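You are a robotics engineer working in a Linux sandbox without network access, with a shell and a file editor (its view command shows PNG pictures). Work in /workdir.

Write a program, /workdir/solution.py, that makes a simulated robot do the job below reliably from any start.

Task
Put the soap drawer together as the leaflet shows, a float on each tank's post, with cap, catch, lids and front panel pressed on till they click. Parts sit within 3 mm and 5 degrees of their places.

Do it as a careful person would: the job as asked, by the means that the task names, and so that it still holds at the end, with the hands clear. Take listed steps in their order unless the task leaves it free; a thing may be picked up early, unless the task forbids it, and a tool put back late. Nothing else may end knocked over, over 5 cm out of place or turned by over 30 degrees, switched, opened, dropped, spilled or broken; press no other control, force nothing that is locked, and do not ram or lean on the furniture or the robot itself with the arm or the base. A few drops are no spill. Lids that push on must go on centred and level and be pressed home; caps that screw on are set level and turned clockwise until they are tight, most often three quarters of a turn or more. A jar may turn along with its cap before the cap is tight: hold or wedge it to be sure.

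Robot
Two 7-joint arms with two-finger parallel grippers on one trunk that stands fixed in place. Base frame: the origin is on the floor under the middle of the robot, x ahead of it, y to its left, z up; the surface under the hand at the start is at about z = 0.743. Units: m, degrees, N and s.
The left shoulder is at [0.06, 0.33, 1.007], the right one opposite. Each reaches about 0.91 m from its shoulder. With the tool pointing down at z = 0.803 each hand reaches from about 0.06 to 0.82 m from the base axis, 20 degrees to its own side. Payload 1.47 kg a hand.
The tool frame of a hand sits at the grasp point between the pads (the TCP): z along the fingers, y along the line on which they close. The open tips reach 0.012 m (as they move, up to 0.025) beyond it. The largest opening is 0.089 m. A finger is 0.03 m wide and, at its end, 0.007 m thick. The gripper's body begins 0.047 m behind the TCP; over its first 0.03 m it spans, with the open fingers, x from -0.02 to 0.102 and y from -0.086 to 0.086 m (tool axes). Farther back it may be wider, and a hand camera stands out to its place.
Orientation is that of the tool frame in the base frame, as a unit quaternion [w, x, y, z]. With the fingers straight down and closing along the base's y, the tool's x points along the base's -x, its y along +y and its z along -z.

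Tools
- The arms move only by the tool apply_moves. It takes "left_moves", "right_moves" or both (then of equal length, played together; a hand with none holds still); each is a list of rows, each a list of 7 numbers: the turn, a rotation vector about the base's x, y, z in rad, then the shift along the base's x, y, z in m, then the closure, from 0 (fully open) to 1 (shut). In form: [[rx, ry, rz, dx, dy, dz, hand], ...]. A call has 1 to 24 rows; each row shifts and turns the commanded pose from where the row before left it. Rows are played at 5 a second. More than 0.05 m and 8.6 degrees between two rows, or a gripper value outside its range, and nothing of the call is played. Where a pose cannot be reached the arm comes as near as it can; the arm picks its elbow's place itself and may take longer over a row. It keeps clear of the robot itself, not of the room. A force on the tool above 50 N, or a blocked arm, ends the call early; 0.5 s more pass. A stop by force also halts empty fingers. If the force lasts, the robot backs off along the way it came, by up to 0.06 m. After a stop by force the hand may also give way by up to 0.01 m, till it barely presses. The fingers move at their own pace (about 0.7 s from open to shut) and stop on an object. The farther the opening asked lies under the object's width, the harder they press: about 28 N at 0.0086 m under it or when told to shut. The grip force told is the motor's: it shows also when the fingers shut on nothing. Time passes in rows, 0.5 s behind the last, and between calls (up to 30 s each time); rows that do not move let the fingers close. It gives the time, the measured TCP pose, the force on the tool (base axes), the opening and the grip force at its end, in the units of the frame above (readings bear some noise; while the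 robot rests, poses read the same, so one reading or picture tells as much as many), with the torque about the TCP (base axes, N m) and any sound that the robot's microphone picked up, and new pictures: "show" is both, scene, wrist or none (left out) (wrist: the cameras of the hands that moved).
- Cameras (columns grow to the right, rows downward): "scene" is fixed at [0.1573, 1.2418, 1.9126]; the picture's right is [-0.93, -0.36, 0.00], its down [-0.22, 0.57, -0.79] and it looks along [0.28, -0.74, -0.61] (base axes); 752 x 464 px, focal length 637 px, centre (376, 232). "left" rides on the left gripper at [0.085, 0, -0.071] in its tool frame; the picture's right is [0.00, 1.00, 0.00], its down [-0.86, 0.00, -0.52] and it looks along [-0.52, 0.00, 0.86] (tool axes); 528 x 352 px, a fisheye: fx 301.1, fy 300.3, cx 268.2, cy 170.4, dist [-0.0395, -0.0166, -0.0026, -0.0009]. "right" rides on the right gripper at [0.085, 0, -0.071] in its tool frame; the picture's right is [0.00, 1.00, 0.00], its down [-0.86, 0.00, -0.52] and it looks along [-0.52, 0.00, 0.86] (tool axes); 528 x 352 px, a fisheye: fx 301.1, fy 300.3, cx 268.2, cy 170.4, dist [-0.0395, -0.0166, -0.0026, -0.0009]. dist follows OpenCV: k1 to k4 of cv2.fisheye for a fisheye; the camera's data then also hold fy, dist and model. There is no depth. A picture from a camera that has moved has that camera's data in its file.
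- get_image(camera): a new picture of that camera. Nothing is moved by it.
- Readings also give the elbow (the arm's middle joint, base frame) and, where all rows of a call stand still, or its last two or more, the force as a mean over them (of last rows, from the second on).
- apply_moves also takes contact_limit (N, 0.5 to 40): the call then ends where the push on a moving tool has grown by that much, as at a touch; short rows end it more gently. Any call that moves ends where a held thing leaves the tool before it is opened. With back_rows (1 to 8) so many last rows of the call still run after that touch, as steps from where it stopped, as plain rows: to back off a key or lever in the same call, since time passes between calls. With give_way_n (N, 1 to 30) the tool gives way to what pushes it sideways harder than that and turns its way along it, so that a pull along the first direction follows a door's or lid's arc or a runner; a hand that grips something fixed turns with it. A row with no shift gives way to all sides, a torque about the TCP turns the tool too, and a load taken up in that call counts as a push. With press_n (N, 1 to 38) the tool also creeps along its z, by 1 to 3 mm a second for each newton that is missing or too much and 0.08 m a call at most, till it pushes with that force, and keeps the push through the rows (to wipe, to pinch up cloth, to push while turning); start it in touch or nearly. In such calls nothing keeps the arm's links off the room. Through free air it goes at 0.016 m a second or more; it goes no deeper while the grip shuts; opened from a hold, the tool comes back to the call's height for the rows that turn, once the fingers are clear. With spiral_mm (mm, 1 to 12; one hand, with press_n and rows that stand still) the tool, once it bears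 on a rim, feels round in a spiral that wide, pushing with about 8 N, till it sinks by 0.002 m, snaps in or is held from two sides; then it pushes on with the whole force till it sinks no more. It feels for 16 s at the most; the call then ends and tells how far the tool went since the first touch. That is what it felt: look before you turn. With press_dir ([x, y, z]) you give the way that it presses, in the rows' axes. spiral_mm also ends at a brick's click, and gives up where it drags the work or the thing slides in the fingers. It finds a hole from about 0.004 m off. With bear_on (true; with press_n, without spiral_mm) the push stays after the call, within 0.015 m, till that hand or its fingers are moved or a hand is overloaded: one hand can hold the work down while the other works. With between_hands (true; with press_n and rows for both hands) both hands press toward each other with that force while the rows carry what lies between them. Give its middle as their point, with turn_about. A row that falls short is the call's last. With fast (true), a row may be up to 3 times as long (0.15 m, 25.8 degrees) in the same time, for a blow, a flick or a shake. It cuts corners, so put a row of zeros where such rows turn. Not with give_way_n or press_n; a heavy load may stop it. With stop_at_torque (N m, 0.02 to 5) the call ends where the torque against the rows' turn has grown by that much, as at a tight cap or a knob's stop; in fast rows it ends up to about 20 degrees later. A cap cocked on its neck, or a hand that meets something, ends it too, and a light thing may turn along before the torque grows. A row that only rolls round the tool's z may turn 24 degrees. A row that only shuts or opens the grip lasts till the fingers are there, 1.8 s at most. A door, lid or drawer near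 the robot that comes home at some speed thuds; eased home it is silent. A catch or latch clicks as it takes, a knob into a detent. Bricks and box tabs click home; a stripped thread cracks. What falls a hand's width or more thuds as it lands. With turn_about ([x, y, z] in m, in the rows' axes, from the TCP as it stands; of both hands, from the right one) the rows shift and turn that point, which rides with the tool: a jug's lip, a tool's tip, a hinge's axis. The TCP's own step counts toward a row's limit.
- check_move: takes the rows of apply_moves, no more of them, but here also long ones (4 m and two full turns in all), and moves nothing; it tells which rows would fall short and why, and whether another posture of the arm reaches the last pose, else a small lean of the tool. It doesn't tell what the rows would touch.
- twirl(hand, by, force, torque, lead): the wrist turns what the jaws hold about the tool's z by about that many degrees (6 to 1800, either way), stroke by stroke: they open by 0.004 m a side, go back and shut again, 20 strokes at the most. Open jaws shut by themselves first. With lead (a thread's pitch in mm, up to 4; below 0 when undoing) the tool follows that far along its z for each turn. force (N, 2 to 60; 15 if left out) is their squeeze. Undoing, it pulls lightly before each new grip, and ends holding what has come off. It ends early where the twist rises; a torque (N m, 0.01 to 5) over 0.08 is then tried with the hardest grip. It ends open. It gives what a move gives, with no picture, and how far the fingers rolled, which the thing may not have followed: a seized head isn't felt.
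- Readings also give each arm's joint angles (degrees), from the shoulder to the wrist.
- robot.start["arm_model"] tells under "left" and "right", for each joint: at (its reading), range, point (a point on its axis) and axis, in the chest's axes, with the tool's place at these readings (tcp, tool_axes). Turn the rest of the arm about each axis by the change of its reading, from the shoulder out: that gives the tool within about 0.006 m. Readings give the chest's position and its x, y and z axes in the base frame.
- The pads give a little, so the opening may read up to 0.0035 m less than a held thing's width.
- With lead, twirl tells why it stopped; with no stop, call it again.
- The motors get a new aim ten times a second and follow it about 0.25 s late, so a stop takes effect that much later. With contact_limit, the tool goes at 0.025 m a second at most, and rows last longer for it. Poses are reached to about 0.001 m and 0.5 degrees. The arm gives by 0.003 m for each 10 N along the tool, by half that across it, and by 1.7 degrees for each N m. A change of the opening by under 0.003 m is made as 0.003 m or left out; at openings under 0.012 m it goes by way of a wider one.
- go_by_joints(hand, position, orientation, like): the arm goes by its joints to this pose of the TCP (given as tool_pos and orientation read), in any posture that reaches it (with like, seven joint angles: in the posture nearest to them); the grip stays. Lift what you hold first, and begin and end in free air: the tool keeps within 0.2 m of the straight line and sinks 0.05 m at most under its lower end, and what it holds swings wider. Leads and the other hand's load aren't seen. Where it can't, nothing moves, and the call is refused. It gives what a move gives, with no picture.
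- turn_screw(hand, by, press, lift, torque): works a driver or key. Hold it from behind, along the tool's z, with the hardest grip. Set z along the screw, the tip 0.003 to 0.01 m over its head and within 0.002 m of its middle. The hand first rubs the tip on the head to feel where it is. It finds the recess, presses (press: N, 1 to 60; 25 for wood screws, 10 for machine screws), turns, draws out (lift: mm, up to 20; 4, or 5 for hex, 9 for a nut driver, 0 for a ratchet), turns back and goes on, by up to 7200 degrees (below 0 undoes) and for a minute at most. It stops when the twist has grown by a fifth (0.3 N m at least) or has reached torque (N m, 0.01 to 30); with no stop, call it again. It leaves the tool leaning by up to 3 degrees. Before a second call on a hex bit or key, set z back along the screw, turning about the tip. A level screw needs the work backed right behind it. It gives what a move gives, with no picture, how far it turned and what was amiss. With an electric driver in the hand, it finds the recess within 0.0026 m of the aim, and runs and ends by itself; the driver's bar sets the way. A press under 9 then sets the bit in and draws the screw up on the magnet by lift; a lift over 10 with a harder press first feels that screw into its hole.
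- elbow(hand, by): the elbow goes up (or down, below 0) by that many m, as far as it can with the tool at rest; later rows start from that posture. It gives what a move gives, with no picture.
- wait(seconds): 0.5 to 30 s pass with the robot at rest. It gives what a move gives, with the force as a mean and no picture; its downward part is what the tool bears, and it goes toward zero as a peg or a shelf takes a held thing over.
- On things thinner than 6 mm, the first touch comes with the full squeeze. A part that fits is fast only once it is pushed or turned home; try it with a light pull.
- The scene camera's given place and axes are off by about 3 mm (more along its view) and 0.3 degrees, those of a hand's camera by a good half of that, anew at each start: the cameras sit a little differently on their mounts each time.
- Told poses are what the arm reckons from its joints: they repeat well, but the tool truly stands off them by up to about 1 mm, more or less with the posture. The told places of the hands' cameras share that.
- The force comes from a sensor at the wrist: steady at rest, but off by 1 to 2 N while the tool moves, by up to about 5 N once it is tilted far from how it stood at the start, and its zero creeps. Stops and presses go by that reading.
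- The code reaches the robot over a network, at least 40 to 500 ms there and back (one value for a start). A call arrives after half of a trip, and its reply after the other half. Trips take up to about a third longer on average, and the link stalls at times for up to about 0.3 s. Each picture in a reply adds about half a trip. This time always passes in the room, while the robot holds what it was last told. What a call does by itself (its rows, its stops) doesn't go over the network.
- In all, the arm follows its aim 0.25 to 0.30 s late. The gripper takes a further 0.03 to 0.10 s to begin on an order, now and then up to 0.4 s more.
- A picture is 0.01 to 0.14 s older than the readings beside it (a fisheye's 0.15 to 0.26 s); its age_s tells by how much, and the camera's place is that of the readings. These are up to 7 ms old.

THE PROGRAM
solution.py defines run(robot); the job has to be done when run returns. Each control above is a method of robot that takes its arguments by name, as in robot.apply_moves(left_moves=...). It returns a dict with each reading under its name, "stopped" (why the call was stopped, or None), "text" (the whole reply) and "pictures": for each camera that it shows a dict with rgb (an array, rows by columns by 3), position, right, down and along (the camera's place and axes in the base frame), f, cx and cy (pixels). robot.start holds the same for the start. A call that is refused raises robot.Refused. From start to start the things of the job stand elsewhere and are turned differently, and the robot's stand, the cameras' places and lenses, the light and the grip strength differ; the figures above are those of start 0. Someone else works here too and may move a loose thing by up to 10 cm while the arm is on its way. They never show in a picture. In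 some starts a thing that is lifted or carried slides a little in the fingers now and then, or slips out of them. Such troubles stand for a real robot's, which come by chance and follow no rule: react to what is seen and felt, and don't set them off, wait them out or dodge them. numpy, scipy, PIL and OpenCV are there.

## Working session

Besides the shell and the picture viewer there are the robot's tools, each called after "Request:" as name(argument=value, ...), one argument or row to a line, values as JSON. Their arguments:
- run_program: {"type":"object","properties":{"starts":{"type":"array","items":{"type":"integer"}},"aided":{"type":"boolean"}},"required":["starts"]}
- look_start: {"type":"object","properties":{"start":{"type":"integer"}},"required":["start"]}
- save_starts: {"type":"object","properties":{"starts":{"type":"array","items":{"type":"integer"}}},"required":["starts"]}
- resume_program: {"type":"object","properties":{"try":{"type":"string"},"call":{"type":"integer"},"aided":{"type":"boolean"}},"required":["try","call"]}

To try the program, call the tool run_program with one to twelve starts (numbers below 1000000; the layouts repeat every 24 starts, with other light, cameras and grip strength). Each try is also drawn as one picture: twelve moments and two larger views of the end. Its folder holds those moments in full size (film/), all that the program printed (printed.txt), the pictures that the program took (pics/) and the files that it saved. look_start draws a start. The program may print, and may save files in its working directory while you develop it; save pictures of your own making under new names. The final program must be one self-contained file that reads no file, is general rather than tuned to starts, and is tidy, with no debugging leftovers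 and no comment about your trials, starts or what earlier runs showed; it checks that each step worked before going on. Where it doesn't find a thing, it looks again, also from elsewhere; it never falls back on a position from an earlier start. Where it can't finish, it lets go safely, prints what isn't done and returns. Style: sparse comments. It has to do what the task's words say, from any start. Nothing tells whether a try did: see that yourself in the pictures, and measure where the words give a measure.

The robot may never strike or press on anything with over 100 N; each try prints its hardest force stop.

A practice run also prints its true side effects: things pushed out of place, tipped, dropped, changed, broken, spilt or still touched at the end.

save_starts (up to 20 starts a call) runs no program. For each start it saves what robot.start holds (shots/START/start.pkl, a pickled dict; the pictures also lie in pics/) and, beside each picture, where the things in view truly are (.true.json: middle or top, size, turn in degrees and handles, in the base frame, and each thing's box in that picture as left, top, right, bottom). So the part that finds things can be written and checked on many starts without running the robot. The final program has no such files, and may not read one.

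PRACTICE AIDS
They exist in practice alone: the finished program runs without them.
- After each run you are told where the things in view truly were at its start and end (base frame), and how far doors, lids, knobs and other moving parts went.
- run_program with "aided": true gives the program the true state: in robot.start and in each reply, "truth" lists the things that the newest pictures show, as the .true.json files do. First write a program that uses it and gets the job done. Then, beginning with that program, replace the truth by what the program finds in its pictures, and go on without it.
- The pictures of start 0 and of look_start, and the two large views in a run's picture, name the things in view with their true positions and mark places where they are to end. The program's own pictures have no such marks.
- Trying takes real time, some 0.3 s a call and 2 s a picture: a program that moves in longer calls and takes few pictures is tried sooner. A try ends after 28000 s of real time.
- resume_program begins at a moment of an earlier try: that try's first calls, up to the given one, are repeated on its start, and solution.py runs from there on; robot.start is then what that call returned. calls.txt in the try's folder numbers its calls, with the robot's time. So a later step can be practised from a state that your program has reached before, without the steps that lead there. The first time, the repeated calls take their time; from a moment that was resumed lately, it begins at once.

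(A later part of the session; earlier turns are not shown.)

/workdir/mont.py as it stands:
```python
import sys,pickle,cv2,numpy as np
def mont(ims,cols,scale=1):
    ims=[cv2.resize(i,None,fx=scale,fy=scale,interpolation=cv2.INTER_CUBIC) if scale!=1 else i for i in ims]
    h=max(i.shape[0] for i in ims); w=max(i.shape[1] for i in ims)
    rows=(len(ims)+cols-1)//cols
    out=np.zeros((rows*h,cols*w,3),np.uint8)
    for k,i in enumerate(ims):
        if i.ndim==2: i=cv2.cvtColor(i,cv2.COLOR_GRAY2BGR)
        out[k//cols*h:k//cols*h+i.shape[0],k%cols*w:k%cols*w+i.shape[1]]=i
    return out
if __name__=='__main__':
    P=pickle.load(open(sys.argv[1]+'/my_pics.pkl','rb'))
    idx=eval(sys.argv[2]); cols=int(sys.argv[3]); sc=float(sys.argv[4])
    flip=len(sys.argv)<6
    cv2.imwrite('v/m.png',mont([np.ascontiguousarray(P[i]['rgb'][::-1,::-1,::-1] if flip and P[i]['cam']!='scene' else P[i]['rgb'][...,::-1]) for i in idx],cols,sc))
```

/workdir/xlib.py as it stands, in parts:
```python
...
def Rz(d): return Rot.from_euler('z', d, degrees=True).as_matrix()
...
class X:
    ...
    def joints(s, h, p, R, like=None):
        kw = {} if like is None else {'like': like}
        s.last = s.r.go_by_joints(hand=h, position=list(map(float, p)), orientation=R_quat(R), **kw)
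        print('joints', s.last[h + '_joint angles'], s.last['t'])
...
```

View /workdir/v/m.png

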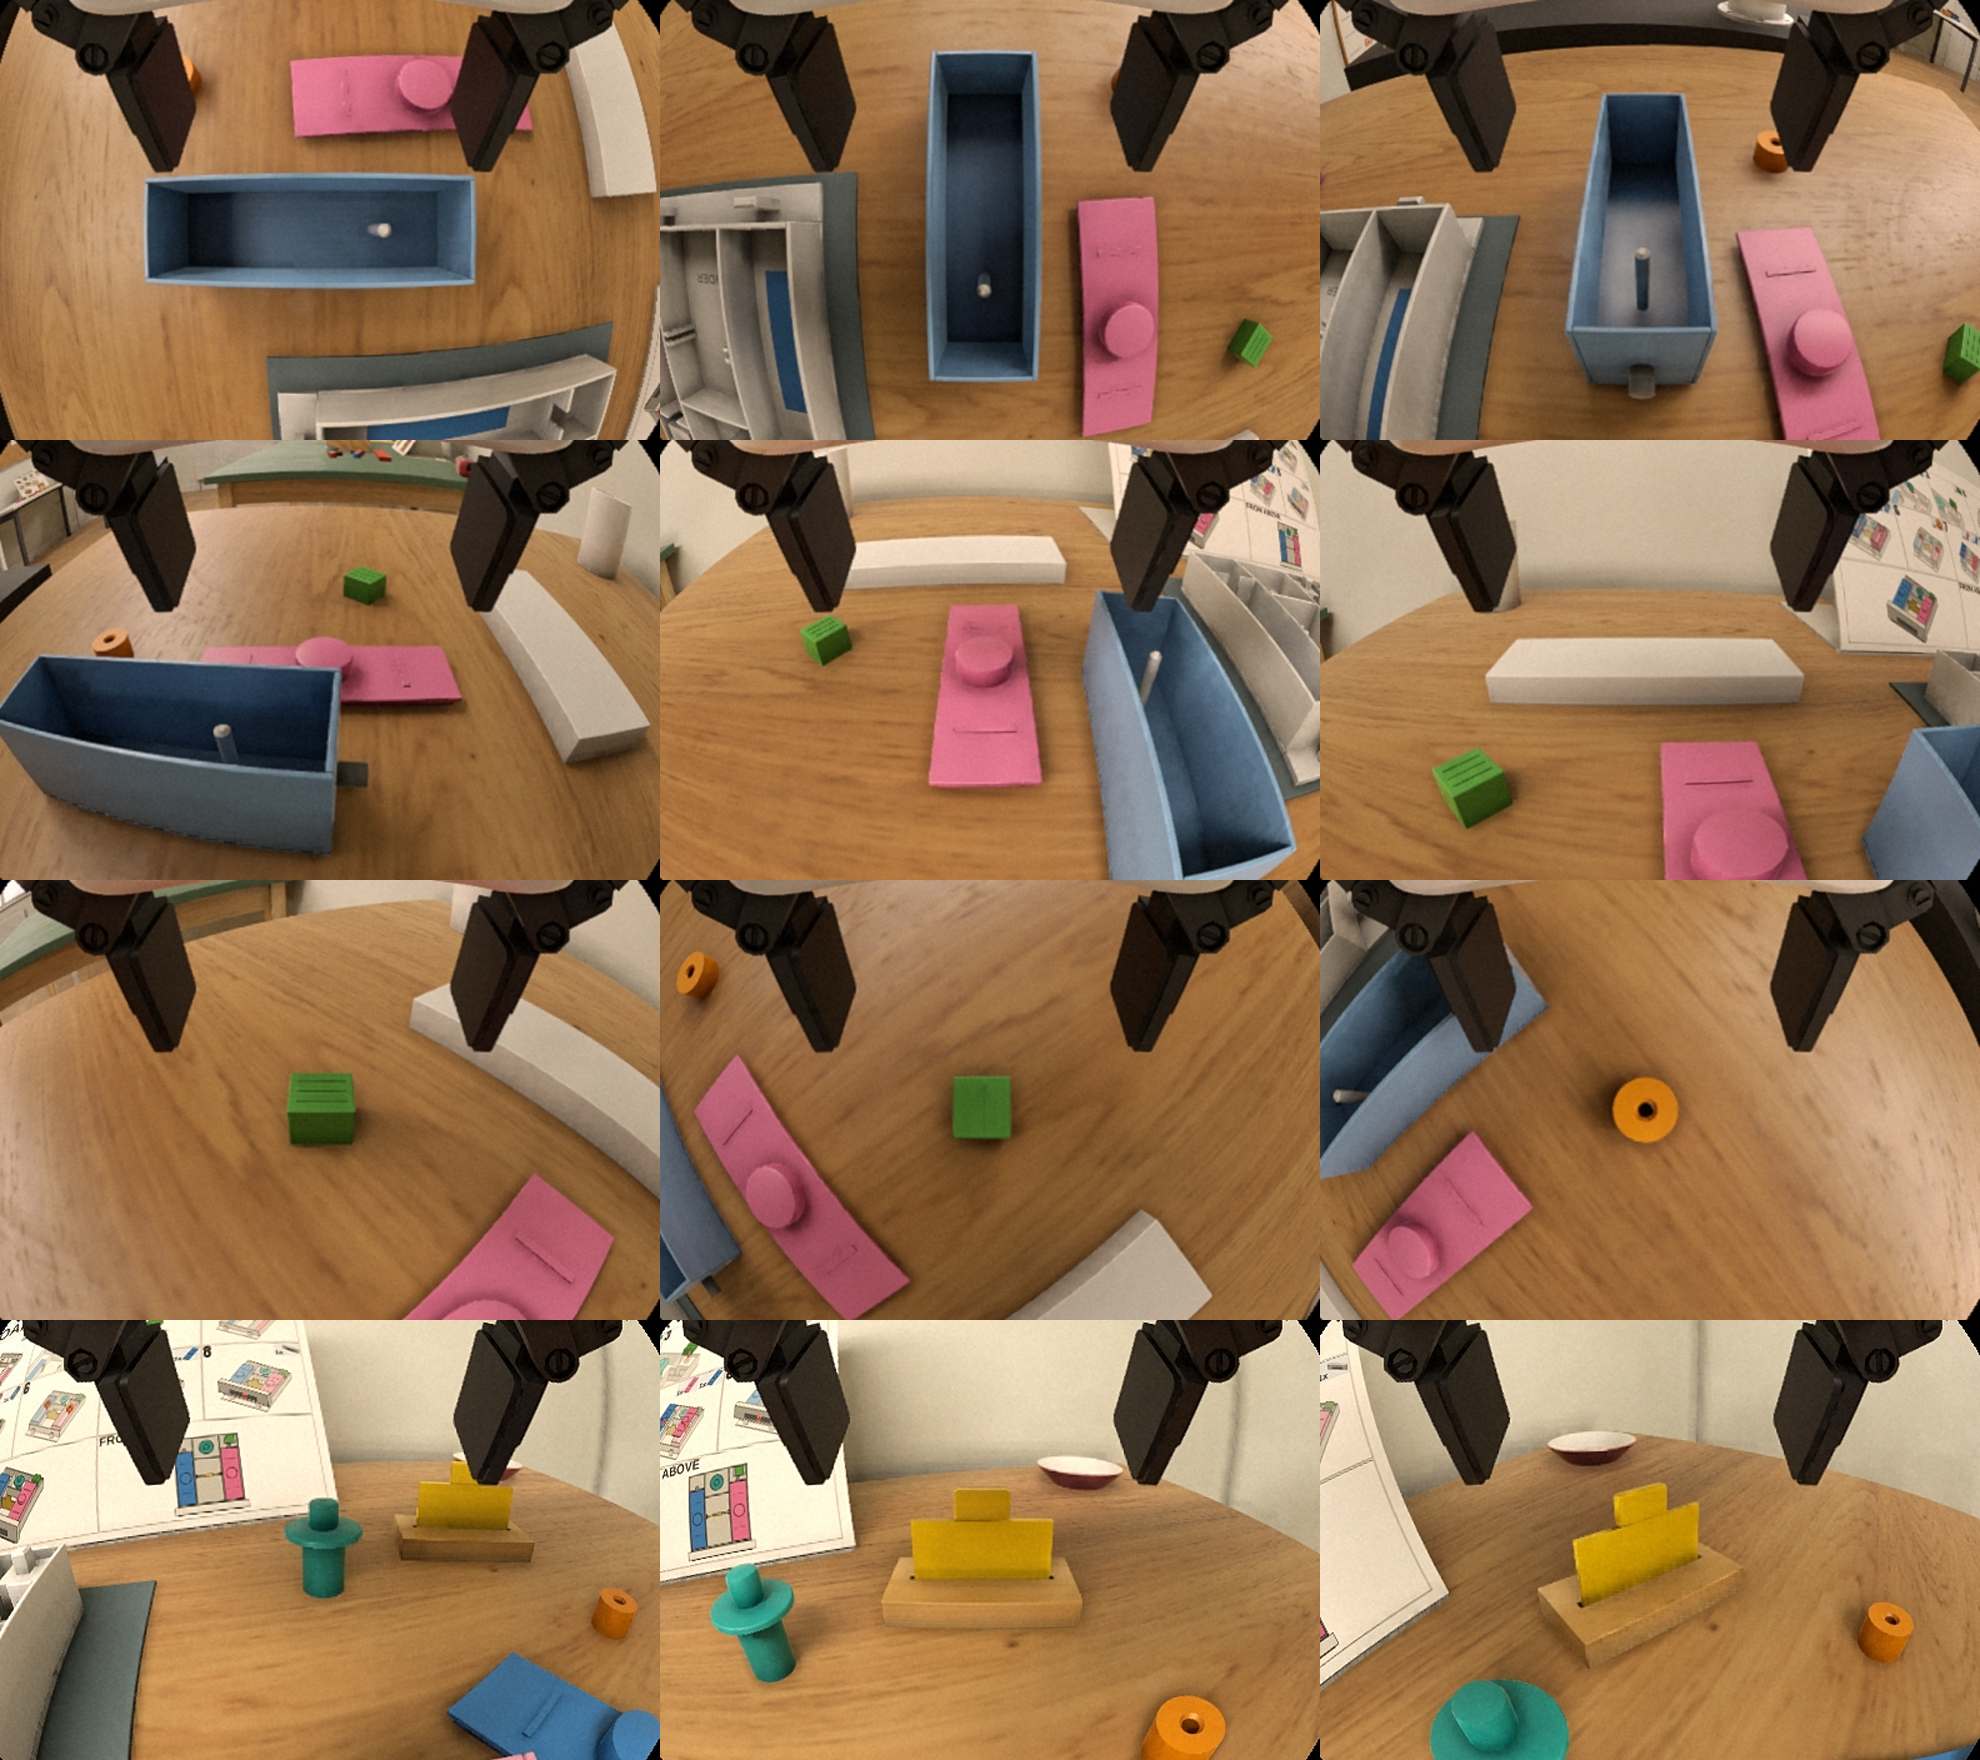

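View /workdir/v/m2.png

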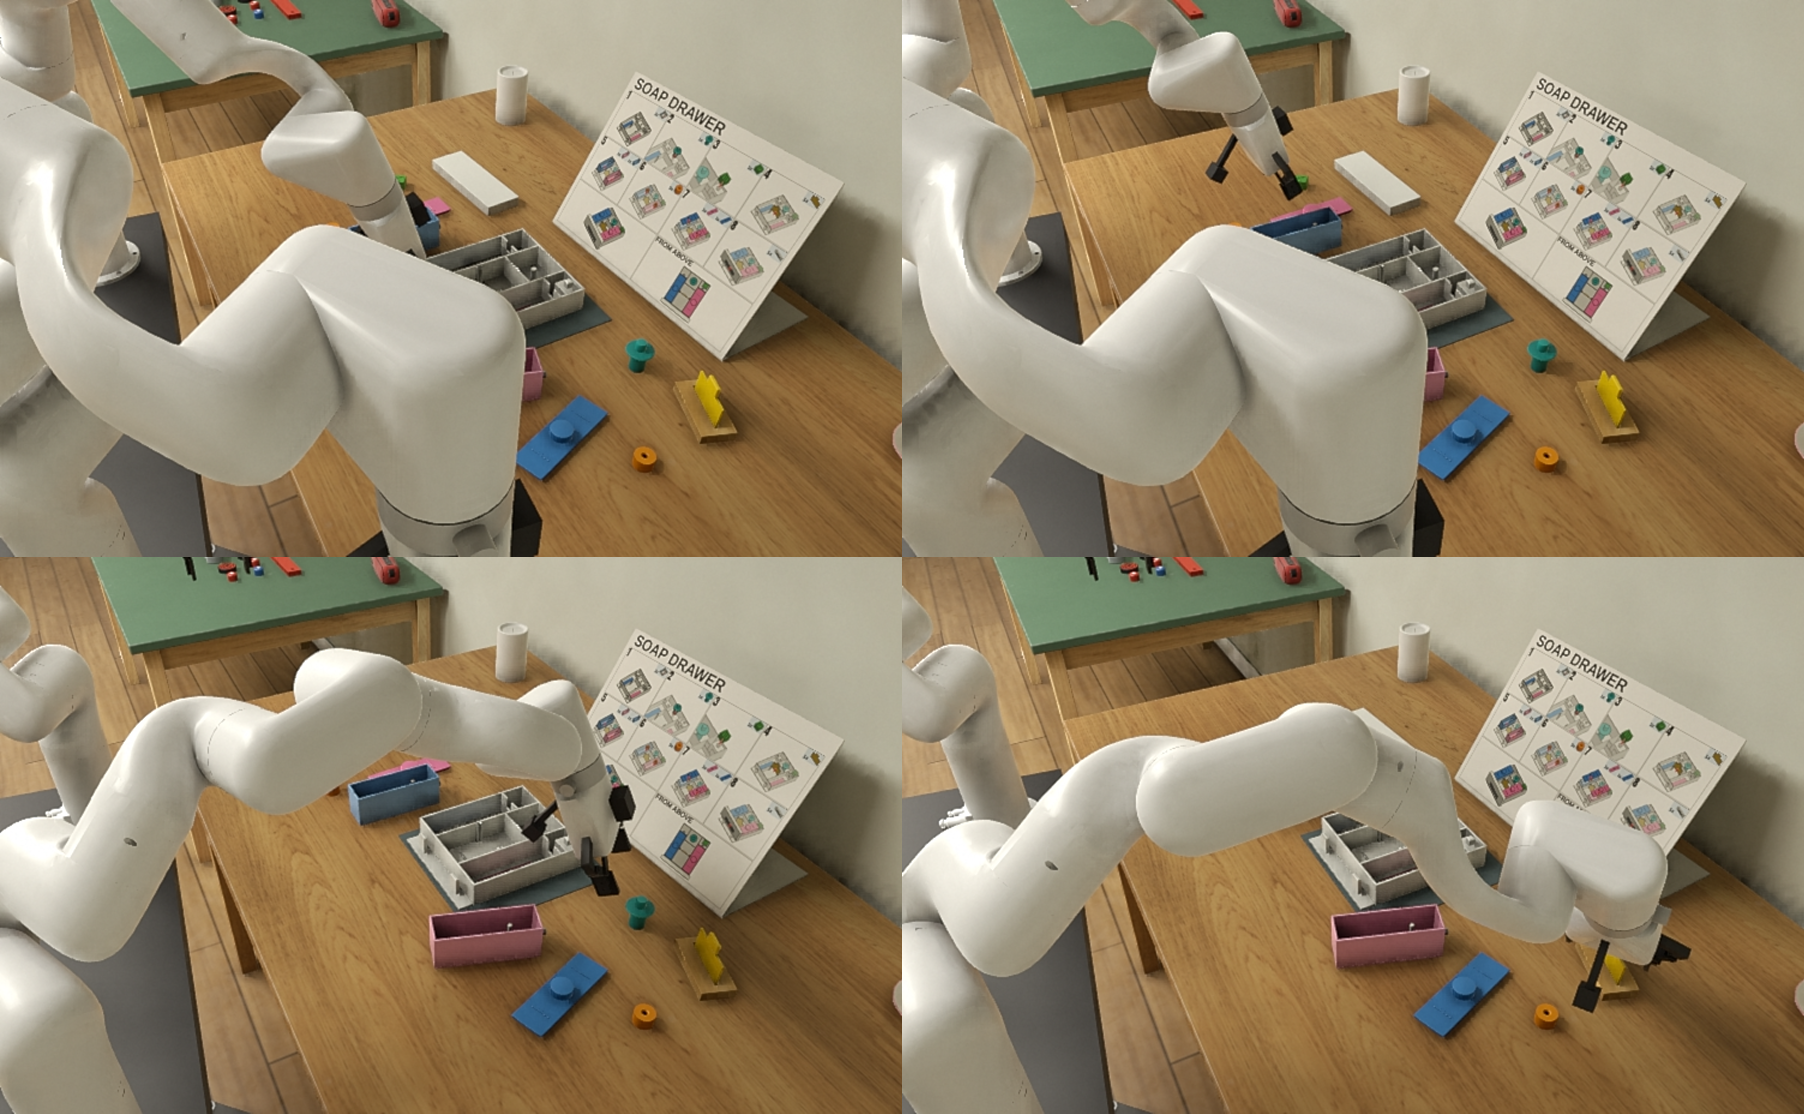

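```bash
cd /workdir; cat > rect.py <<'EOF'
import pickle,cv2,numpy as np
from xlib import *
from mont import mont
def proj(pic,P):
    R=np.array([pic['right'],pic['down'],pic['along']]); c=(P-pic['position'])@R.T
    if 'dist' not in pic: return c[...,:2]/c[...,2:]*pic['f']+[pic['cx'],pic['cy']]
    r=np.hypot(c[...,0],c[...,1]); th=np.arctan2(r,c[...,2]); k=pic['dist']
    td=th*(1+k[0]*th**2+k[1]*th**4+k[2]*th**6+k[3]*th**8)
    return c[...,:2]*(td/np.maximum(r,1e-9))[...,None]*[pic['f'],pic['fy']]+[pic['cx'],pic['cy']]
def rect(pic,o,yaw,plane,val,ar,br,s=4,grid=10):
    a=np.arange(ar[0],ar[1],1/s); b=np.arange(br[1],br[0],-1/s); A,B=np.meshgrid(a,b); V=A*0+val
    L={'z':(A,B,V),'y':(A,V,B),'x':(V,A,B)}[plane]
    P=np.stack(L,-1)/1000@Rz(yaw).T+o
    uv=proj(pic,P).astype(np.float32)
    im=cv2.remap(pic['rgb'][...,::-1].copy(),uv[...,0],uv[...,1],cv2.INTER_CUBIC); ov=im.copy()
    for g in range(-300,300,grid):
        cv2.line(ov,(int((g-ar[0])*s),0),(int((g-ar[0])*s),9999),(0,255,255),1); cv2.line(ov,(0,int((br[1]-g)*s)),(9999,int((br[1]-g)*s)),(0,255,255),1)
    im=cv2.addWeighted(im,.8,ov,.2,0)
    for g in range(-300,300,grid*(2 if s<6 else 1)):
        cv2.putText(im,str(g),(int((g-ar[0])*s)+1,12),0,.4,(0,0,255),1); cv2.putText(im,str(g),(0,int((br[1]-g)*s)-1),0,.4,(0,0,255),1)
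    return im
EOF
python3 - <<'EOF'
from rect import *
P=pickle.load(open('runs/004_start14/my_pics.pkl','rb'))
o=np.array([0.657,0.019,0.739])
a=rect(P[4],o,-83,'z',48,(-105,105),(-120,120))
b=rect(P[4],o,-83,'z',3,(-105,105),(-120,120))
c=rect(P[9],o,-83,'y',-103,(-105,105),(-5,55))
d=rect(P[32],o,-83,'y',67,(-105,105),(-5,55))
e=rect(P[34],o,-83,'x',-34,(-105,105),(-5,55))
f=rect(P[32],o,-83,'y',85,(-105,105),(-5,55))
cv2.imwrite('v/m.png',np.vstack([np.hstack([a,b]),np.hstack([c,d]),np.hstack([e,f])]))
EOF
```

```text
(no output)
```

View /workdir/v/m.png

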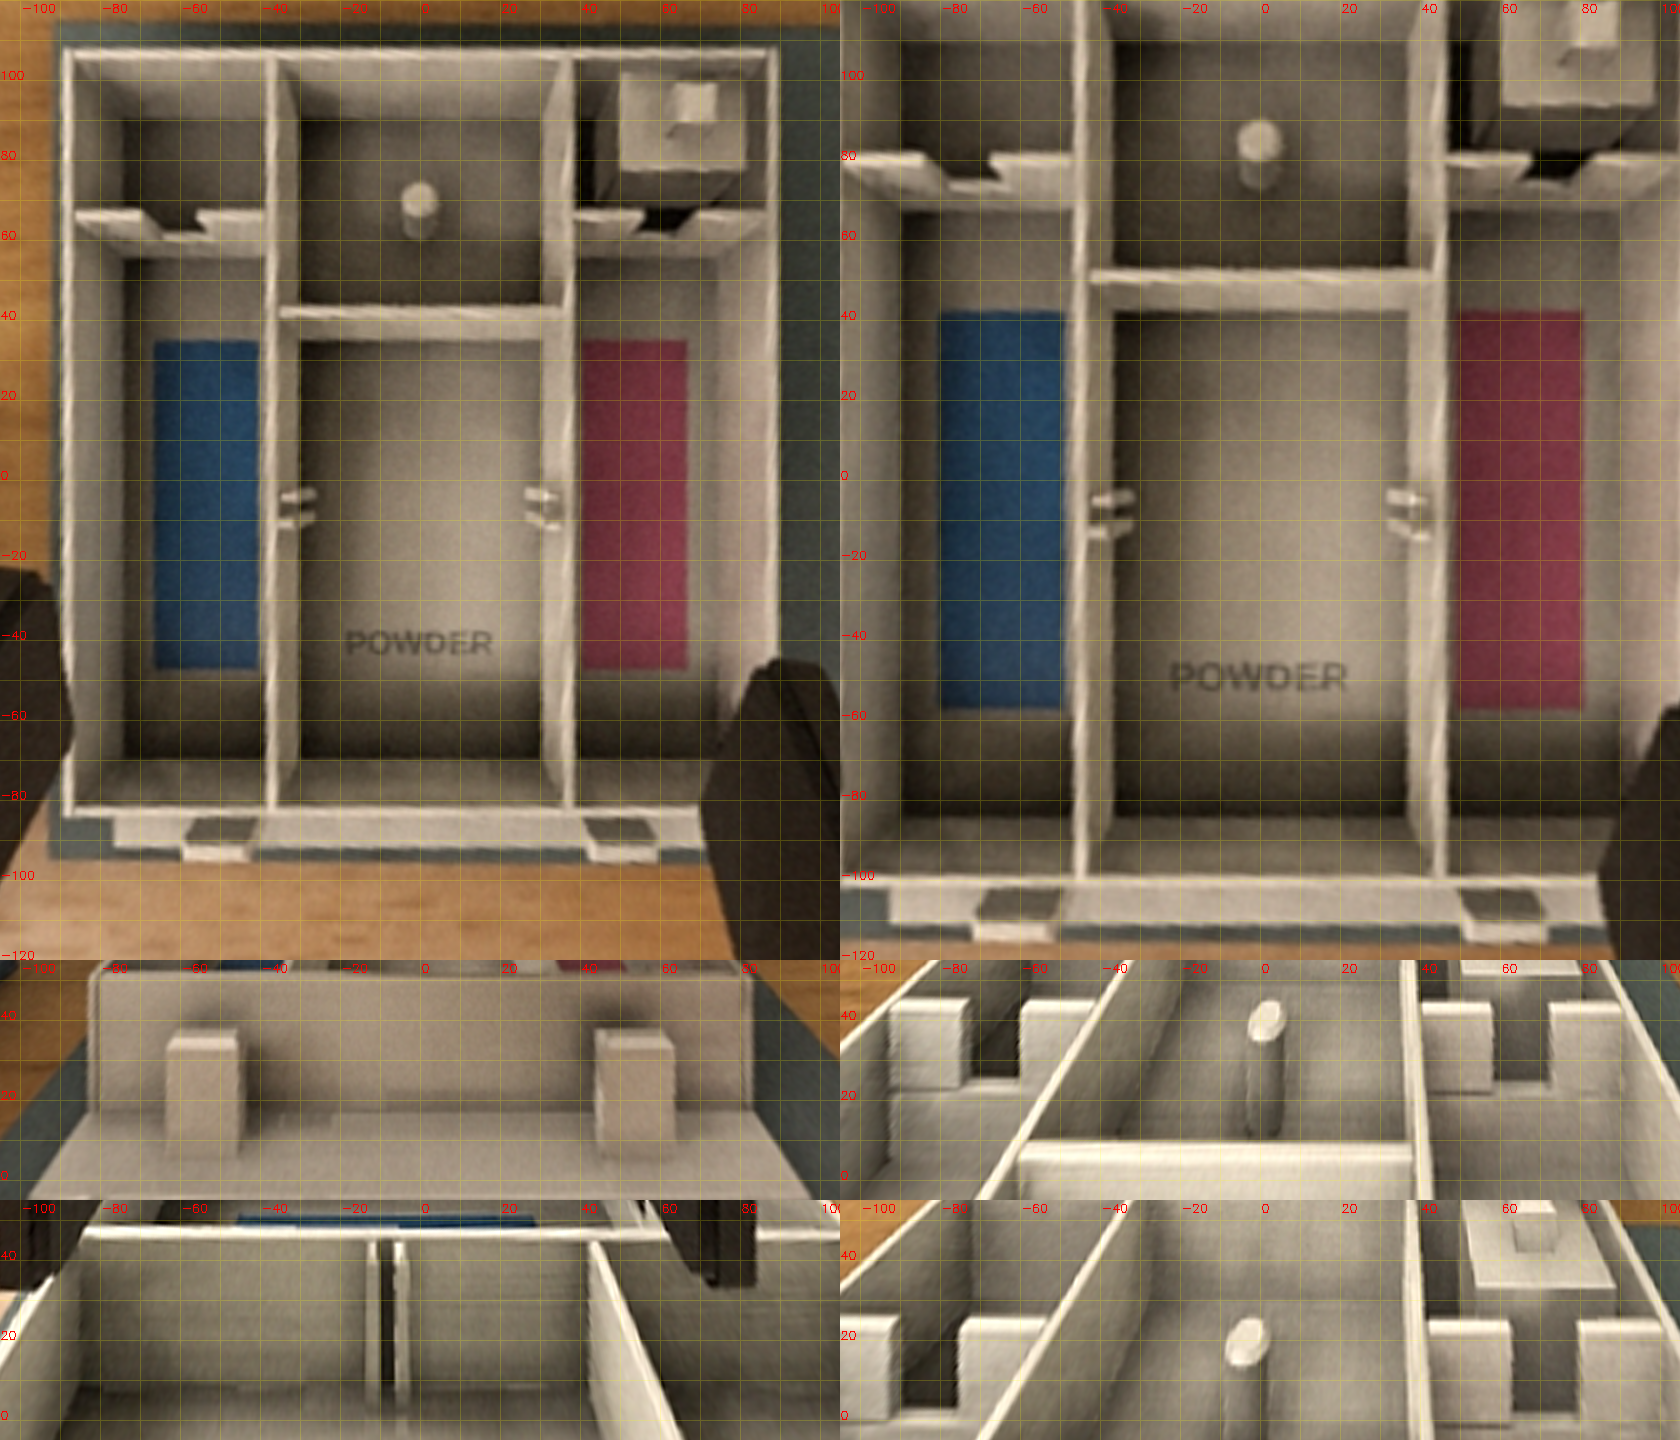

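```bash
cd /workdir; cat > src/10_geometry.py <<'EOF'
"""Put the soap drawer together: cap, catch, flap, tanks, floats, lids, front panel."""
import itertools

import cv2
import numpy as np
from scipy.spatial.transform import Rotation

MM = 0.001
UP = np.array([0.0, 0.0, 1.0])
HANDS = ('left', 'right')


# ---------------------------------------------------------------- poses (4 x 4)

def unit(v):
    v = np.asarray(v, float)
    return v / np.maximum(np.linalg.norm(v, axis=-1, keepdims=True), 1e-12)


def dot(a, b):
    return (a * b).sum(-1)


def wrap(degrees):
    return (degrees + 180) % 360 - 180


def pose(R=np.eye(3), p=(0, 0, 0)):
    T = np.eye(4)
    T[:3, :3], T[:3, 3] = R, p
    return T


def shift(x, y, z):
    return pose(p=(x, y, z))


def spin(rotvec):
    return pose(cv2.Rodrigues(np.array(rotvec, float))[0])


def turn(axis, degrees):
    return spin(np.eye(3)['xyz'.index(axis)] * np.radians(degrees))


def inv(T):
    return pose(T[:3, :3].T, -T[:3, :3].T @ T[:3, 3])


def carry(T, points):
    return points @ T[:3, :3].T + T[:3, 3]


def moved(T, step):
    T = T.copy()
    T[..., :3, 3] += step
    return T


def nudged(T, x):
    """Shift by x[:3] and turn by x[3:] about its own origin, in the outer axes."""
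    return pose(spin(x[3:])[:3, :3] @ T[:3, :3], T[:3, 3] + x[:3])


def rotvec(R):
    return Rotation.from_matrix(R[:3, :3]).as_rotvec()


def apart(A, B):
    """Distance and angle in degrees between two poses."""
    cos = (np.trace(A[:3, :3].T @ B[:3, :3]) - 1) / 2
    return np.linalg.norm(A[:3, 3] - B[:3, 3]), np.degrees(np.arccos(np.clip(cos, -1, 1)))


def heading(T):
    return np.degrees(np.arctan2(T[1, 0], T[0, 0]))


def lean(T):
    return np.degrees(np.arccos(np.clip(T[2, 2], -1, 1)))


def swing(a, b):
    """The shortest rotation vector that takes direction a to b."""
    axis = np.cross(a, b)
    return unit(axis) * np.arctan2(np.linalg.norm(axis), a @ b)


# ---------------------------------------------------------------- solids

def box(x0, x1, y0, y1, z0, z1):
    return (min(x0, x1), min(y0, y1), z0), (max(x0, x1), max(y0, y1), z1), False


def rod(x, y, radius, z0, z1):
    return (x - radius, y - radius, z0), (x + radius, y + radius, z1), True


class Solid:
    """A union of boxes and upright rods, given in mm, with sample points on its edges."""

    def __init__(self, pieces, step=3.0, marks=()):
        every = list(pieces) + list(marks)
        self.count = len(pieces)
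        self.lo = np.array([p[0] for p in every]) * MM
        self.hi = np.array([p[1] for p in every]) * MM
        self.round = np.array([p[2] for p in every])
        self.mid, self.half = (self.lo + self.hi) / 2, (self.hi - self.lo) / 2
        self.centre = (self.lo.min(0) + self.hi.max(0)) / 2
        self.radius = np.linalg.norm(self.hi.max(0) - self.centre)
        self.step = step * MM
        points, ways, owner = map(np.concatenate, zip(*(self._edges(k) for k in range(len(every)))))
        across = np.where(np.abs(ways[:, 2:]) > 0.5, [1.0, 0, 0], np.cross(ways, UP))
        third = np.cross(ways, across)
        filled = sum(self.distance(points + 0.15 * MM * (a * across + b * third)) < 0
                     for a in (-1, 1) for b in (-1, 1))
        keep = (filled == 1) | (filled == 3) | (owner >= self.count)
        self.points, self.ways, self.owner = points[keep], ways[keep], owner[keep]
        self.sharp = filled[keep] != 3

    def _along(self, k, axis):
        n = int(round(2 * self.half[k, axis] / self.step))
        return ((np.arange(n) + 0.5) / max(n, 1) * 2 - 1)[:, None] * np.eye(3)[axis] * self.half[k]

    def _edges(self, k):
        points, ways = [], []
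        levels = (-1, 1) if self.half[k, 2] else (1,)
        if self.round[k]:
            a = np.linspace(0, 2 * np.pi, max(12, int(2 * np.pi * self.half[k, 0] / self.step)), endpoint=False)
            for z in levels:
                points.append(self.mid[k] + np.c_[np.cos(a), np.sin(a), 0 * a + z] * self.half[k])
                ways.append(np.c_[-np.sin(a), np.cos(a), 0 * a])
        else:
            for axis in range(3):
                for signs in itertools.product((-1, 1), levels):
                    line = self.mid[k] + np.insert(signs, axis, 0) * self.half[k] + self._along(k, axis)
                    points.append(line)
                    ways.append(0 * line + np.eye(3)[axis])
        points = np.concatenate(points)
        return points, np.concatenate(ways), np.full(len(points), k)

    def distance(self, points):
        """Signed distance from points to the solid."""
        least = np.full(points.shape[:-1], np.inf)
        for k in range(self.count):
            d = np.abs(points - self.mid[k])
            x, y, z = (d[..., i] - self.half[k, i] for i in range(3))
            if self.round[k]:
                x, y = np.hypot(d[..., 0], d[..., 1]) - self.half[k, 0], -1.0
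            outside = np.sqrt(np.maximum(x, 0) ** 2 + np.maximum(y, 0) ** 2 + np.maximum(z, 0) ** 2)
            least = np.minimum(least, outside + np.minimum(np.maximum(np.maximum(x, y), z), 0))
        return least

    def depth(self, eye, rays, grow=0.0):
        """How far each unit ray from the eye goes till it meets the solid."""
        nearest = np.full(len(rays), np.inf)
        rays = np.where(np.abs(rays) < 1e-9, 1e-9, rays)
        for k in range(self.count):
            o, half = eye - self.mid[k], self.half[k] + grow
            a, b = (-half - o) / rays, (half - o) / rays
            near, far = np.minimum(a, b), np.maximum(a, b)
            if self.round[k]:
                qa, qb = dot(rays[:, :2], rays[:, :2]), rays[:, :2] @ o[:2]
                disc = qb * qb - qa * (o[:2] @ o[:2] - half[0] ** 2)
                root = np.where(disc > 0, np.sqrt(np.abs(disc)), -1.0)
                enter, leave = np.maximum(near[:, 2], (-qb - root) / qa), np.minimum(far[:, 2], (-qb + root) / qa)
            else:
                enter, leave = near.max(1), far.min(1)
            nearest = np.where((enter < leave) & (leave > 0), np.minimum(nearest, enter), nearest)
        return nearest

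    def outline(self, eye):
        """The edge points seen from the eye: points, directions, pieces, whether convex."""
        found = [(self.points, self.ways, self.owner, self.sharp)]
        for k in np.flatnonzero(self.round[:self.count]):
            o, r = (eye - self.mid[k])[:2], self.half[k, 0]
            if np.linalg.norm(o) > 1.05 * r:
                for a in np.arctan2(o[1], o[0]) + np.array([-1, 1]) * np.arccos(r / np.linalg.norm(o)):
                    line = self.mid[k] + r * np.array([np.cos(a), np.sin(a), 0]) + self._along(k, 2)
                    found.append((line, 0 * line + UP, np.full(len(line), k), np.ones(len(line), bool)))
        points, ways, owner, sharp = map(np.concatenate, zip(*found))
        seen = self.depth(eye, unit(points - eye), -0.1 * MM) > np.linalg.norm(points - eye, axis=1)
        return points[seen], ways[seen], owner[seen], sharp[seen]

EOF
cat > dimfit.py <<'EOF'
import pickle,sys
exec(open('src/10_geometry.py').read())
from mont import mont
class V:
    def __init__(s,pic,T=None):
        s.pic=pic; s.cam=pic['cam']; s.rgb=pic['rgb']
        R=np.array([pic['right'],pic['down'],pic['along']]).T; u,_,vt=np.linalg.svd(R); s.told=pose(u@vt,pic['position'])
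        s.img=cv2.GaussianBlur(s.rgb.astype(np.float32),(0,0),0.6)
        s.dark=np.zeros(s.rgb.shape[:2],np.uint8)
        for poly in ([(0,352),(0,300),(90,275),(122,210),(150,208),(168,270),(155,352)],):
            cv2.fillPoly(s.dark,[np.array(poly)],1); cv2.fillPoly(s.dark,[np.array([(535-a,b) for a,b in poly])],1)
        s.dark[335:]=1
    def T(s,m): return s.told@nudged(np.eye(4),m[:6])
    def project(s,P,m):
        p=s.pic; c=carry(inv(s.T(m)),P); r=np.hypot(c[:,0],c[:,1]); th=np.arctan2(r,c[:,2]); k=p['dist']
        td=th*(1+(k[0]+m[9])*th**2+k[1]*th**4+k[2]*th**6+k[3]*th**8)*(1+m[6])
        return c[:,:2]*(td/np.maximum(r,1e-9))[:,None]*[p['f'],p['fy']]+[p['cx']+m[7]*300,p['cy']+m[8]*300]
def measure(v,m,S,T,reach,concave=False):
    eye=carry(inv(T),v.T(m)[:3,3]); P,W,own,sharp=S.outline(eye)
    if not concave: P,W,own=P[sharp],W[sharp],own[sharp]
    uv=v.project(carry(T,P),m); t=unit(v.project(carry(T,P+W*1e-4),m)-uv); n=np.c_[-t[:,1],t[:,0]]
    ok=(uv[:,0]>8)&(uv[:,0]<520)&(uv[:,1]>8)&(uv[:,1]<344); ok[ok]=v.dark[uv[ok,1].astype(int),uv[ok,0].astype(int)]==0
    P,uv,t,n,own=P[ok],uv[ok],t[ok],n[ok],own[ok]
    if len(P)==0: return None
    o=np.arange(-reach-1,reach+1.01,0.5); prof=0
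    for a in (-1.5,0,1.5):
        g=(uv[:,None]+o[None,:,None]*n[:,None]+a*t[:,None]).astype(np.float32)
        prof=prof+cv2.remap(v.img,g[...,0],g[...,1],cv2.INTER_CUBIC)/3
    g=np.linalg.norm(prof[:,2:]-prof[:,:-2],axis=2); o=o[1:-1]
    pk=(g[:,1:-1]>=g[:,:-2])&(g[:,1:-1]>g[:,2:]); sc=pk*np.sqrt(g[:,1:-1])*np.exp(-(o[1:-1]/reach)**2*2)
    k=sc.argmax(1)+1; i=np.arange(len(P)); a,b,c=g[i,k-1],g[i,k],g[i,k+1]
    d=o[k]+0.25*(a-c)/np.minimum(a-2*b+c,-1e-6); good=(sc.max(1)>0)&(b>5)
    u=(P-S.mid[own])/np.maximum(S.half[own],1e-9)
    return dict(u=u[good],own=own[good],n=n[good],at=(uv+d[:,None]*n)[good],w=np.minimum(b/20,1)[good],uv=uv)
def fit(views,build,dims,fixed,T,M,free_pose,free_m,reaches=(5,4,3,2,2,2,2),prior=2.0):
    names=[k for k in dims if k not in fixed]; dims=dict(dims); d0=dict(dims)
    for it,reach in enumerate(reaches):
        S=build(**dims); ms=[measure(v,M[v.cam],S,T,reach) for v in views]
        def unpack(x):
            d=dict(dims)
            for i,k in enumerate(names): d[k]+=x[i]*1000
            j=len(names); y=np.zeros(6); y[free_pose]=x[j:j+len(free_pose)]; j+=len(free_pose); MM_={}
            for c in M: MM_[c]=M[c].copy(); MM_[c][free_m]+=x[j:j+len(free_m)]; j+=len(free_m)
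            return d,nudged(T,y),MM_
        def res(x):
            d,T2,M2=unpack(x); pcs=build(raw=True,**d); lo=np.array([p[0] for p in pcs])*MM; hi=np.array([p[1] for p in pcs])*MM; mid,half=(lo+hi)/2,(hi-lo)/2
            return np.concatenate([dot(v.project(carry(T2,mid[m['own']]+m['u']*half[m['own']]),M2[v.cam])-m['at'],m['n']) for v,m in zip(views,ms) if m])
        N=len(names)+len(free_pose)+len(M)*len(free_m); r0=res(np.zeros(N)); J=np.stack([(res(np.eye(N)[i]*1e-5)-r0)/1e-5 for i in range(N)],1)
        w0=np.concatenate([m['w'] for m in ms if m]); x=np.zeros(N)
        lam=np.r_[np.full(len(names),(3/(prior*MM))**2 if it else 1e12),np.full(N-len(names),1e3)]
        for _ in range(6):
            r=r0+J@x; w=w0/(1+(r/(reach/4))**2); x=-np.linalg.solve(J.T@(J*w[:,None])+np.diag(lam),J.T@(w*r0))
        dims,T,M=unpack(x)
    print('med',np.median(np.abs(r)).round(3),len(r),{k:round(float(v),2) for k,v in dims.items()}); print('pose',T[:3,3].round(4),heading(T).round(2),lean(T).round(2))
    if len(free_m): print({c:(m[:3]*1000).round(2).tolist()+np.degrees(m[3:6]).round(2).tolist()+(m[6:]*[1,300,300,1]).round(4).tolist() for c,m in M.items()})
    return dims,T,M
def overlay(v,m,S,T,sc=2,crop=True):
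    im=cv2.resize(v.rgb[...,::-1],None,fx=sc,fy=sc,interpolation=cv2.INTER_CUBIC)
    P=S.outline(carry(inv(T),v.T(m)[:3,3]))[0]; uv=(v.project(carry(T,P),m)+0.5)*sc-0.5
    for a,b in np.round(uv).astype(int):
        if 0<=a<im.shape[1] and 0<=b<im.shape[0]: im[b,a]=(0,0,255)
    if crop:
        lo=np.maximum(uv.min(0)-20,0).astype(int); hi=(uv.max(0)+20).astype(int); im=im[lo[1]:hi[1],lo[0]:hi[0]]
    return im
EOF
cat > fit_drawer.py <<'EOF'
exec(open('dimfit.py').read())
P=pickle.load(open('runs/004_start14/my_pics.pkl','rb'))
views=[V(p) for p in P if p['tag']=='soap drawer']
def drawer(W,Wi,H,F,yb,ybi,yf,yfi,yl,hl,d0,d1,m0,m1,b0,b1,n0,n1,nz,py,pr,pz,kx0,kx1,ky0,ky1,kz,sx0,sx1,sy0,sy1,sz,t0,t1,ty0,ty1,tz,rx,r0,r1,r2,r3,rz,l0,l1,ly0,ly1,raw=False):
    p=[box(-W,W,yf,yb,0,F),box(-W,W,yl,yf,0,hl),box(-W,W,yf,yfi,0,H),box(-W,W,ybi,yb,0,H),box(-d0,d0,m0,m1,0,H),rod(0,py,pr,F,pz),box(kx0,kx1,ky0,ky1,F,kz),box(sx0,sx1,sy0,sy1,kz,sz)]
    marks=[]
    for s in(-1,1):
        p+=[box(s*Wi,s*W,yf,yb,0,H),box(s*d0,s*d1,yf,yb,0,H),box(s*d1,s*n0,b0,b1,F,H),box(s*n1,s*Wi,b0,b1,F,H),box(s*n0,s*n1,b0,b1,F,nz),box(s*t0,s*t1,ty0,ty1,hl,tz),box(s*rx,s*d0,r0,r1,F,rz),box(s*rx,s*d0,r2,r3,F,rz)]
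        marks+=[box(s*l0,s*l1,ly0,ly1,F+.1,F+.1)]
    return p+marks if raw else Solid(p,2,marks)
dims=dict(W=93,Wi=90.5,H=42.5,F=3,yb=112,ybi=109.5,yf=-87,yfi=-84.5,yl=-112,hl=5,d0=37,d1=39.5,m0=42,m1=44.5,b0=68,b1=70.5,n0=57,n1=73,nz=21,py=76,pr=4.5,pz=33,kx0=52,kx1=84,ky0=81,ky1=107,kz=38,sx0=63,sx1=73,sy0=89,sy1=99,sz=48,t0=46,t1=64,ty0=-103,ty1=-98,tz=33,rx=32,r0=-12,r1=-9.5,r2=-6,r3=-3.5,rz=38,l0=49,l1=81,ly0=-57.5,ly1=42.5)
T=shift(.657,.019,.739)@turn('z',-83); M={'left':np.zeros(10),'right':np.zeros(10)}
d,T,M=fit(views,drawer,dims,list(dims),T,M,[0,1,2,5],[0,1,2,3,4,5],(8,6,4,3))
d,T,M=fit(views,drawer,d,['yb','sz'],T,M,[0,1,5],[0,1,2,3,4,5],(4,4,4,3,3,2,2,2))
pickle.dump((d,T,M),open('v/fit14.pkl','wb'))
fit(views,drawer,d,['yb'],T,M,[0,1,5],list(range(10)),(2,2,2))
cv2.imwrite('v/m.png',mont([overlay(views[i],M[views[i].cam],drawer(**d),T,1.9,False) for i in (2,8,9,10)],2))
EOF
time python3 fit_drawer.py
```

```text
med 0.521 23218 {'W': 93.0, 'Wi': 90.5, 'H': 42.5, 'F': 3.0, 'yb': 112.0, 'ybi': 109.5, 'yf': -87.0, 'yfi': -84.5, 'yl': -112.0, 'hl': 5.0, 'd0': 37.0, 'd1': 39.5, 'm0': 42.0, 'm1': 44.5, 'b0': 68.0, 'b1': 70.5, 'n0': 57.0, 'n1': 73.0, 'nz': 21.0, 'py': 76.0, 'pr': 4.5, 'pz': 33.0, 'kx0': 52.0, 'kx1': 84.0, 'ky0': 81.0, 'ky1': 107.0, 'kz': 38.0, 'sx0': 63.0, 'sx1': 73.0, 'sy0': 89.0, 'sy1': 99.0, 'sz': 48.0, 't0': 46.0, 't1': 64.0, 'ty0': -103.0, 'ty1': -98.0, 'tz': 33.0, 'rx': 32.0, 'r0': -12.0, 'r1': -9.5, 'r2': -6.0, 'r3': -3.5, 'rz': 38.0, 'l0': 49.0, 'l1': 81.0, 'ly0': -57.5, 'ly1': 42.5}
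pose [0.6569 0.0188 0.7382] -83.24 0.0
{'left': [0.19, -0.16, -1.45, -0.07, -0.05, 0.24, 0.0, 0.0, 0.0, 0.0], 'right': [-0.6, 1.08, 4.73, 0.29, -0.11, -0.13, 0.0, 0.0, 0.0, 0.0]}
med 0.265 23076 {'W': 93.04, 'Wi': 89.99, 'H': 42.41, 'F': 4.58, 'yb': 112.0, 'ybi': 109.03, 'yf': -87.72, 'yfi': -85.1, 'yl': -111.97, 'hl': 4.84, 'd0': 37.23, 'd1': 39.9, 'm0': 42.17, 'm1': 45.02, 'b0': 67.2, 'b1': 69.98, 'n0': 57.82, 'n1': 72.09, 'nz': 22.33, 'py': 76.97, 'pr': 4.75, 'pz': 29.5, 'kx0': 53.25, 'kx1': 87.0, 'ky0': 82.39, 'ky1': 109.07, 'kz': 36.31, 'sx0': 64.98, 'sx1': 75.18, 'sy0': 90.42, 'sy1': 100.4, 'sz': 48.0, 't0': 46.13, 't1': 64.21, 'ty0': -102.83, 'ty1': -97.02, 'tz': 34.26, 'rx': 32.01, 'r0': -12.76, 'r1': -9.53, 'r2': -5.9, 'r3': -2.59, 'rz': 41.57, 'l0': 49.21, 'l1': 81.05, 'ly0': -57.67, 'ly1': 42.29}
pose [0.657  0.0189 0.7382] -83.18 0.0
{'left': [0.34, -0.41, -1.87, -0.16, -0.09, 0.17, 0.0, 0.0, 0.0, 0.0], 'right': [-0.6, 0.49, 4.58, 0.08, -0.05, -0.17, 0.0, 0.0, 0.0, 0.0]}
med 0.262 23050 {'W': 93.0, 'Wi': 90.0, 'H': 42.22, 'F': 4.45, 'yb': 112.0, 'ybi': 109.03, 'yf': -87.58, 'yfi': -84.96, 'yl': -111.8, 'hl': 4.65, 'd0': 37.21, 'd1': 39.89, 'm0': 42.21, 'm1': 45.07, 'b0': 67.23, 'b1': 70.01, 'n0': 57.8, 'n1': 72.01, 'nz': 22.14, 'py': 76.95, 'pr': 4.74, 'pz': 29.37, 'kx0': 53.25, 'kx1': 86.94, 'ky0': 82.4, 'ky1': 109.07, 'kz': 36.05, 'sx0': 65.01, 'sx1': 75.2, 'sy0': 90.68, 'sy1': 100.61, 'sz': 47.25, 't0': 46.15, 't1': 64.11, 'ty0': -102.7, 'ty1': -96.55, 'tz': 34.06, 'rx': 32.01, 'r0': -12.7, 'r1': -9.48, 'r2': -5.83, 'r3': -2.52, 'rz': 41.39, 'l0': 49.15, 'l1': 80.96, 'ly0': -57.53, 'ly1': 42.29}
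pose [0.657  0.0189 0.7382] -83.18 0.0
{'left': [0.14, -0.58, -1.98, -0.18, -0.09, 0.18, 0.0023, -0.2261, -0.0535, -0.0026], 'right': [-0.61, -0.07, 3.05, -0.04, -0.11, -0.16, 0.0101, -0.2807, -0.1795, -0.0038]}
real	0m5.085s
user	0m6.428s
sys	0m0.160s
```

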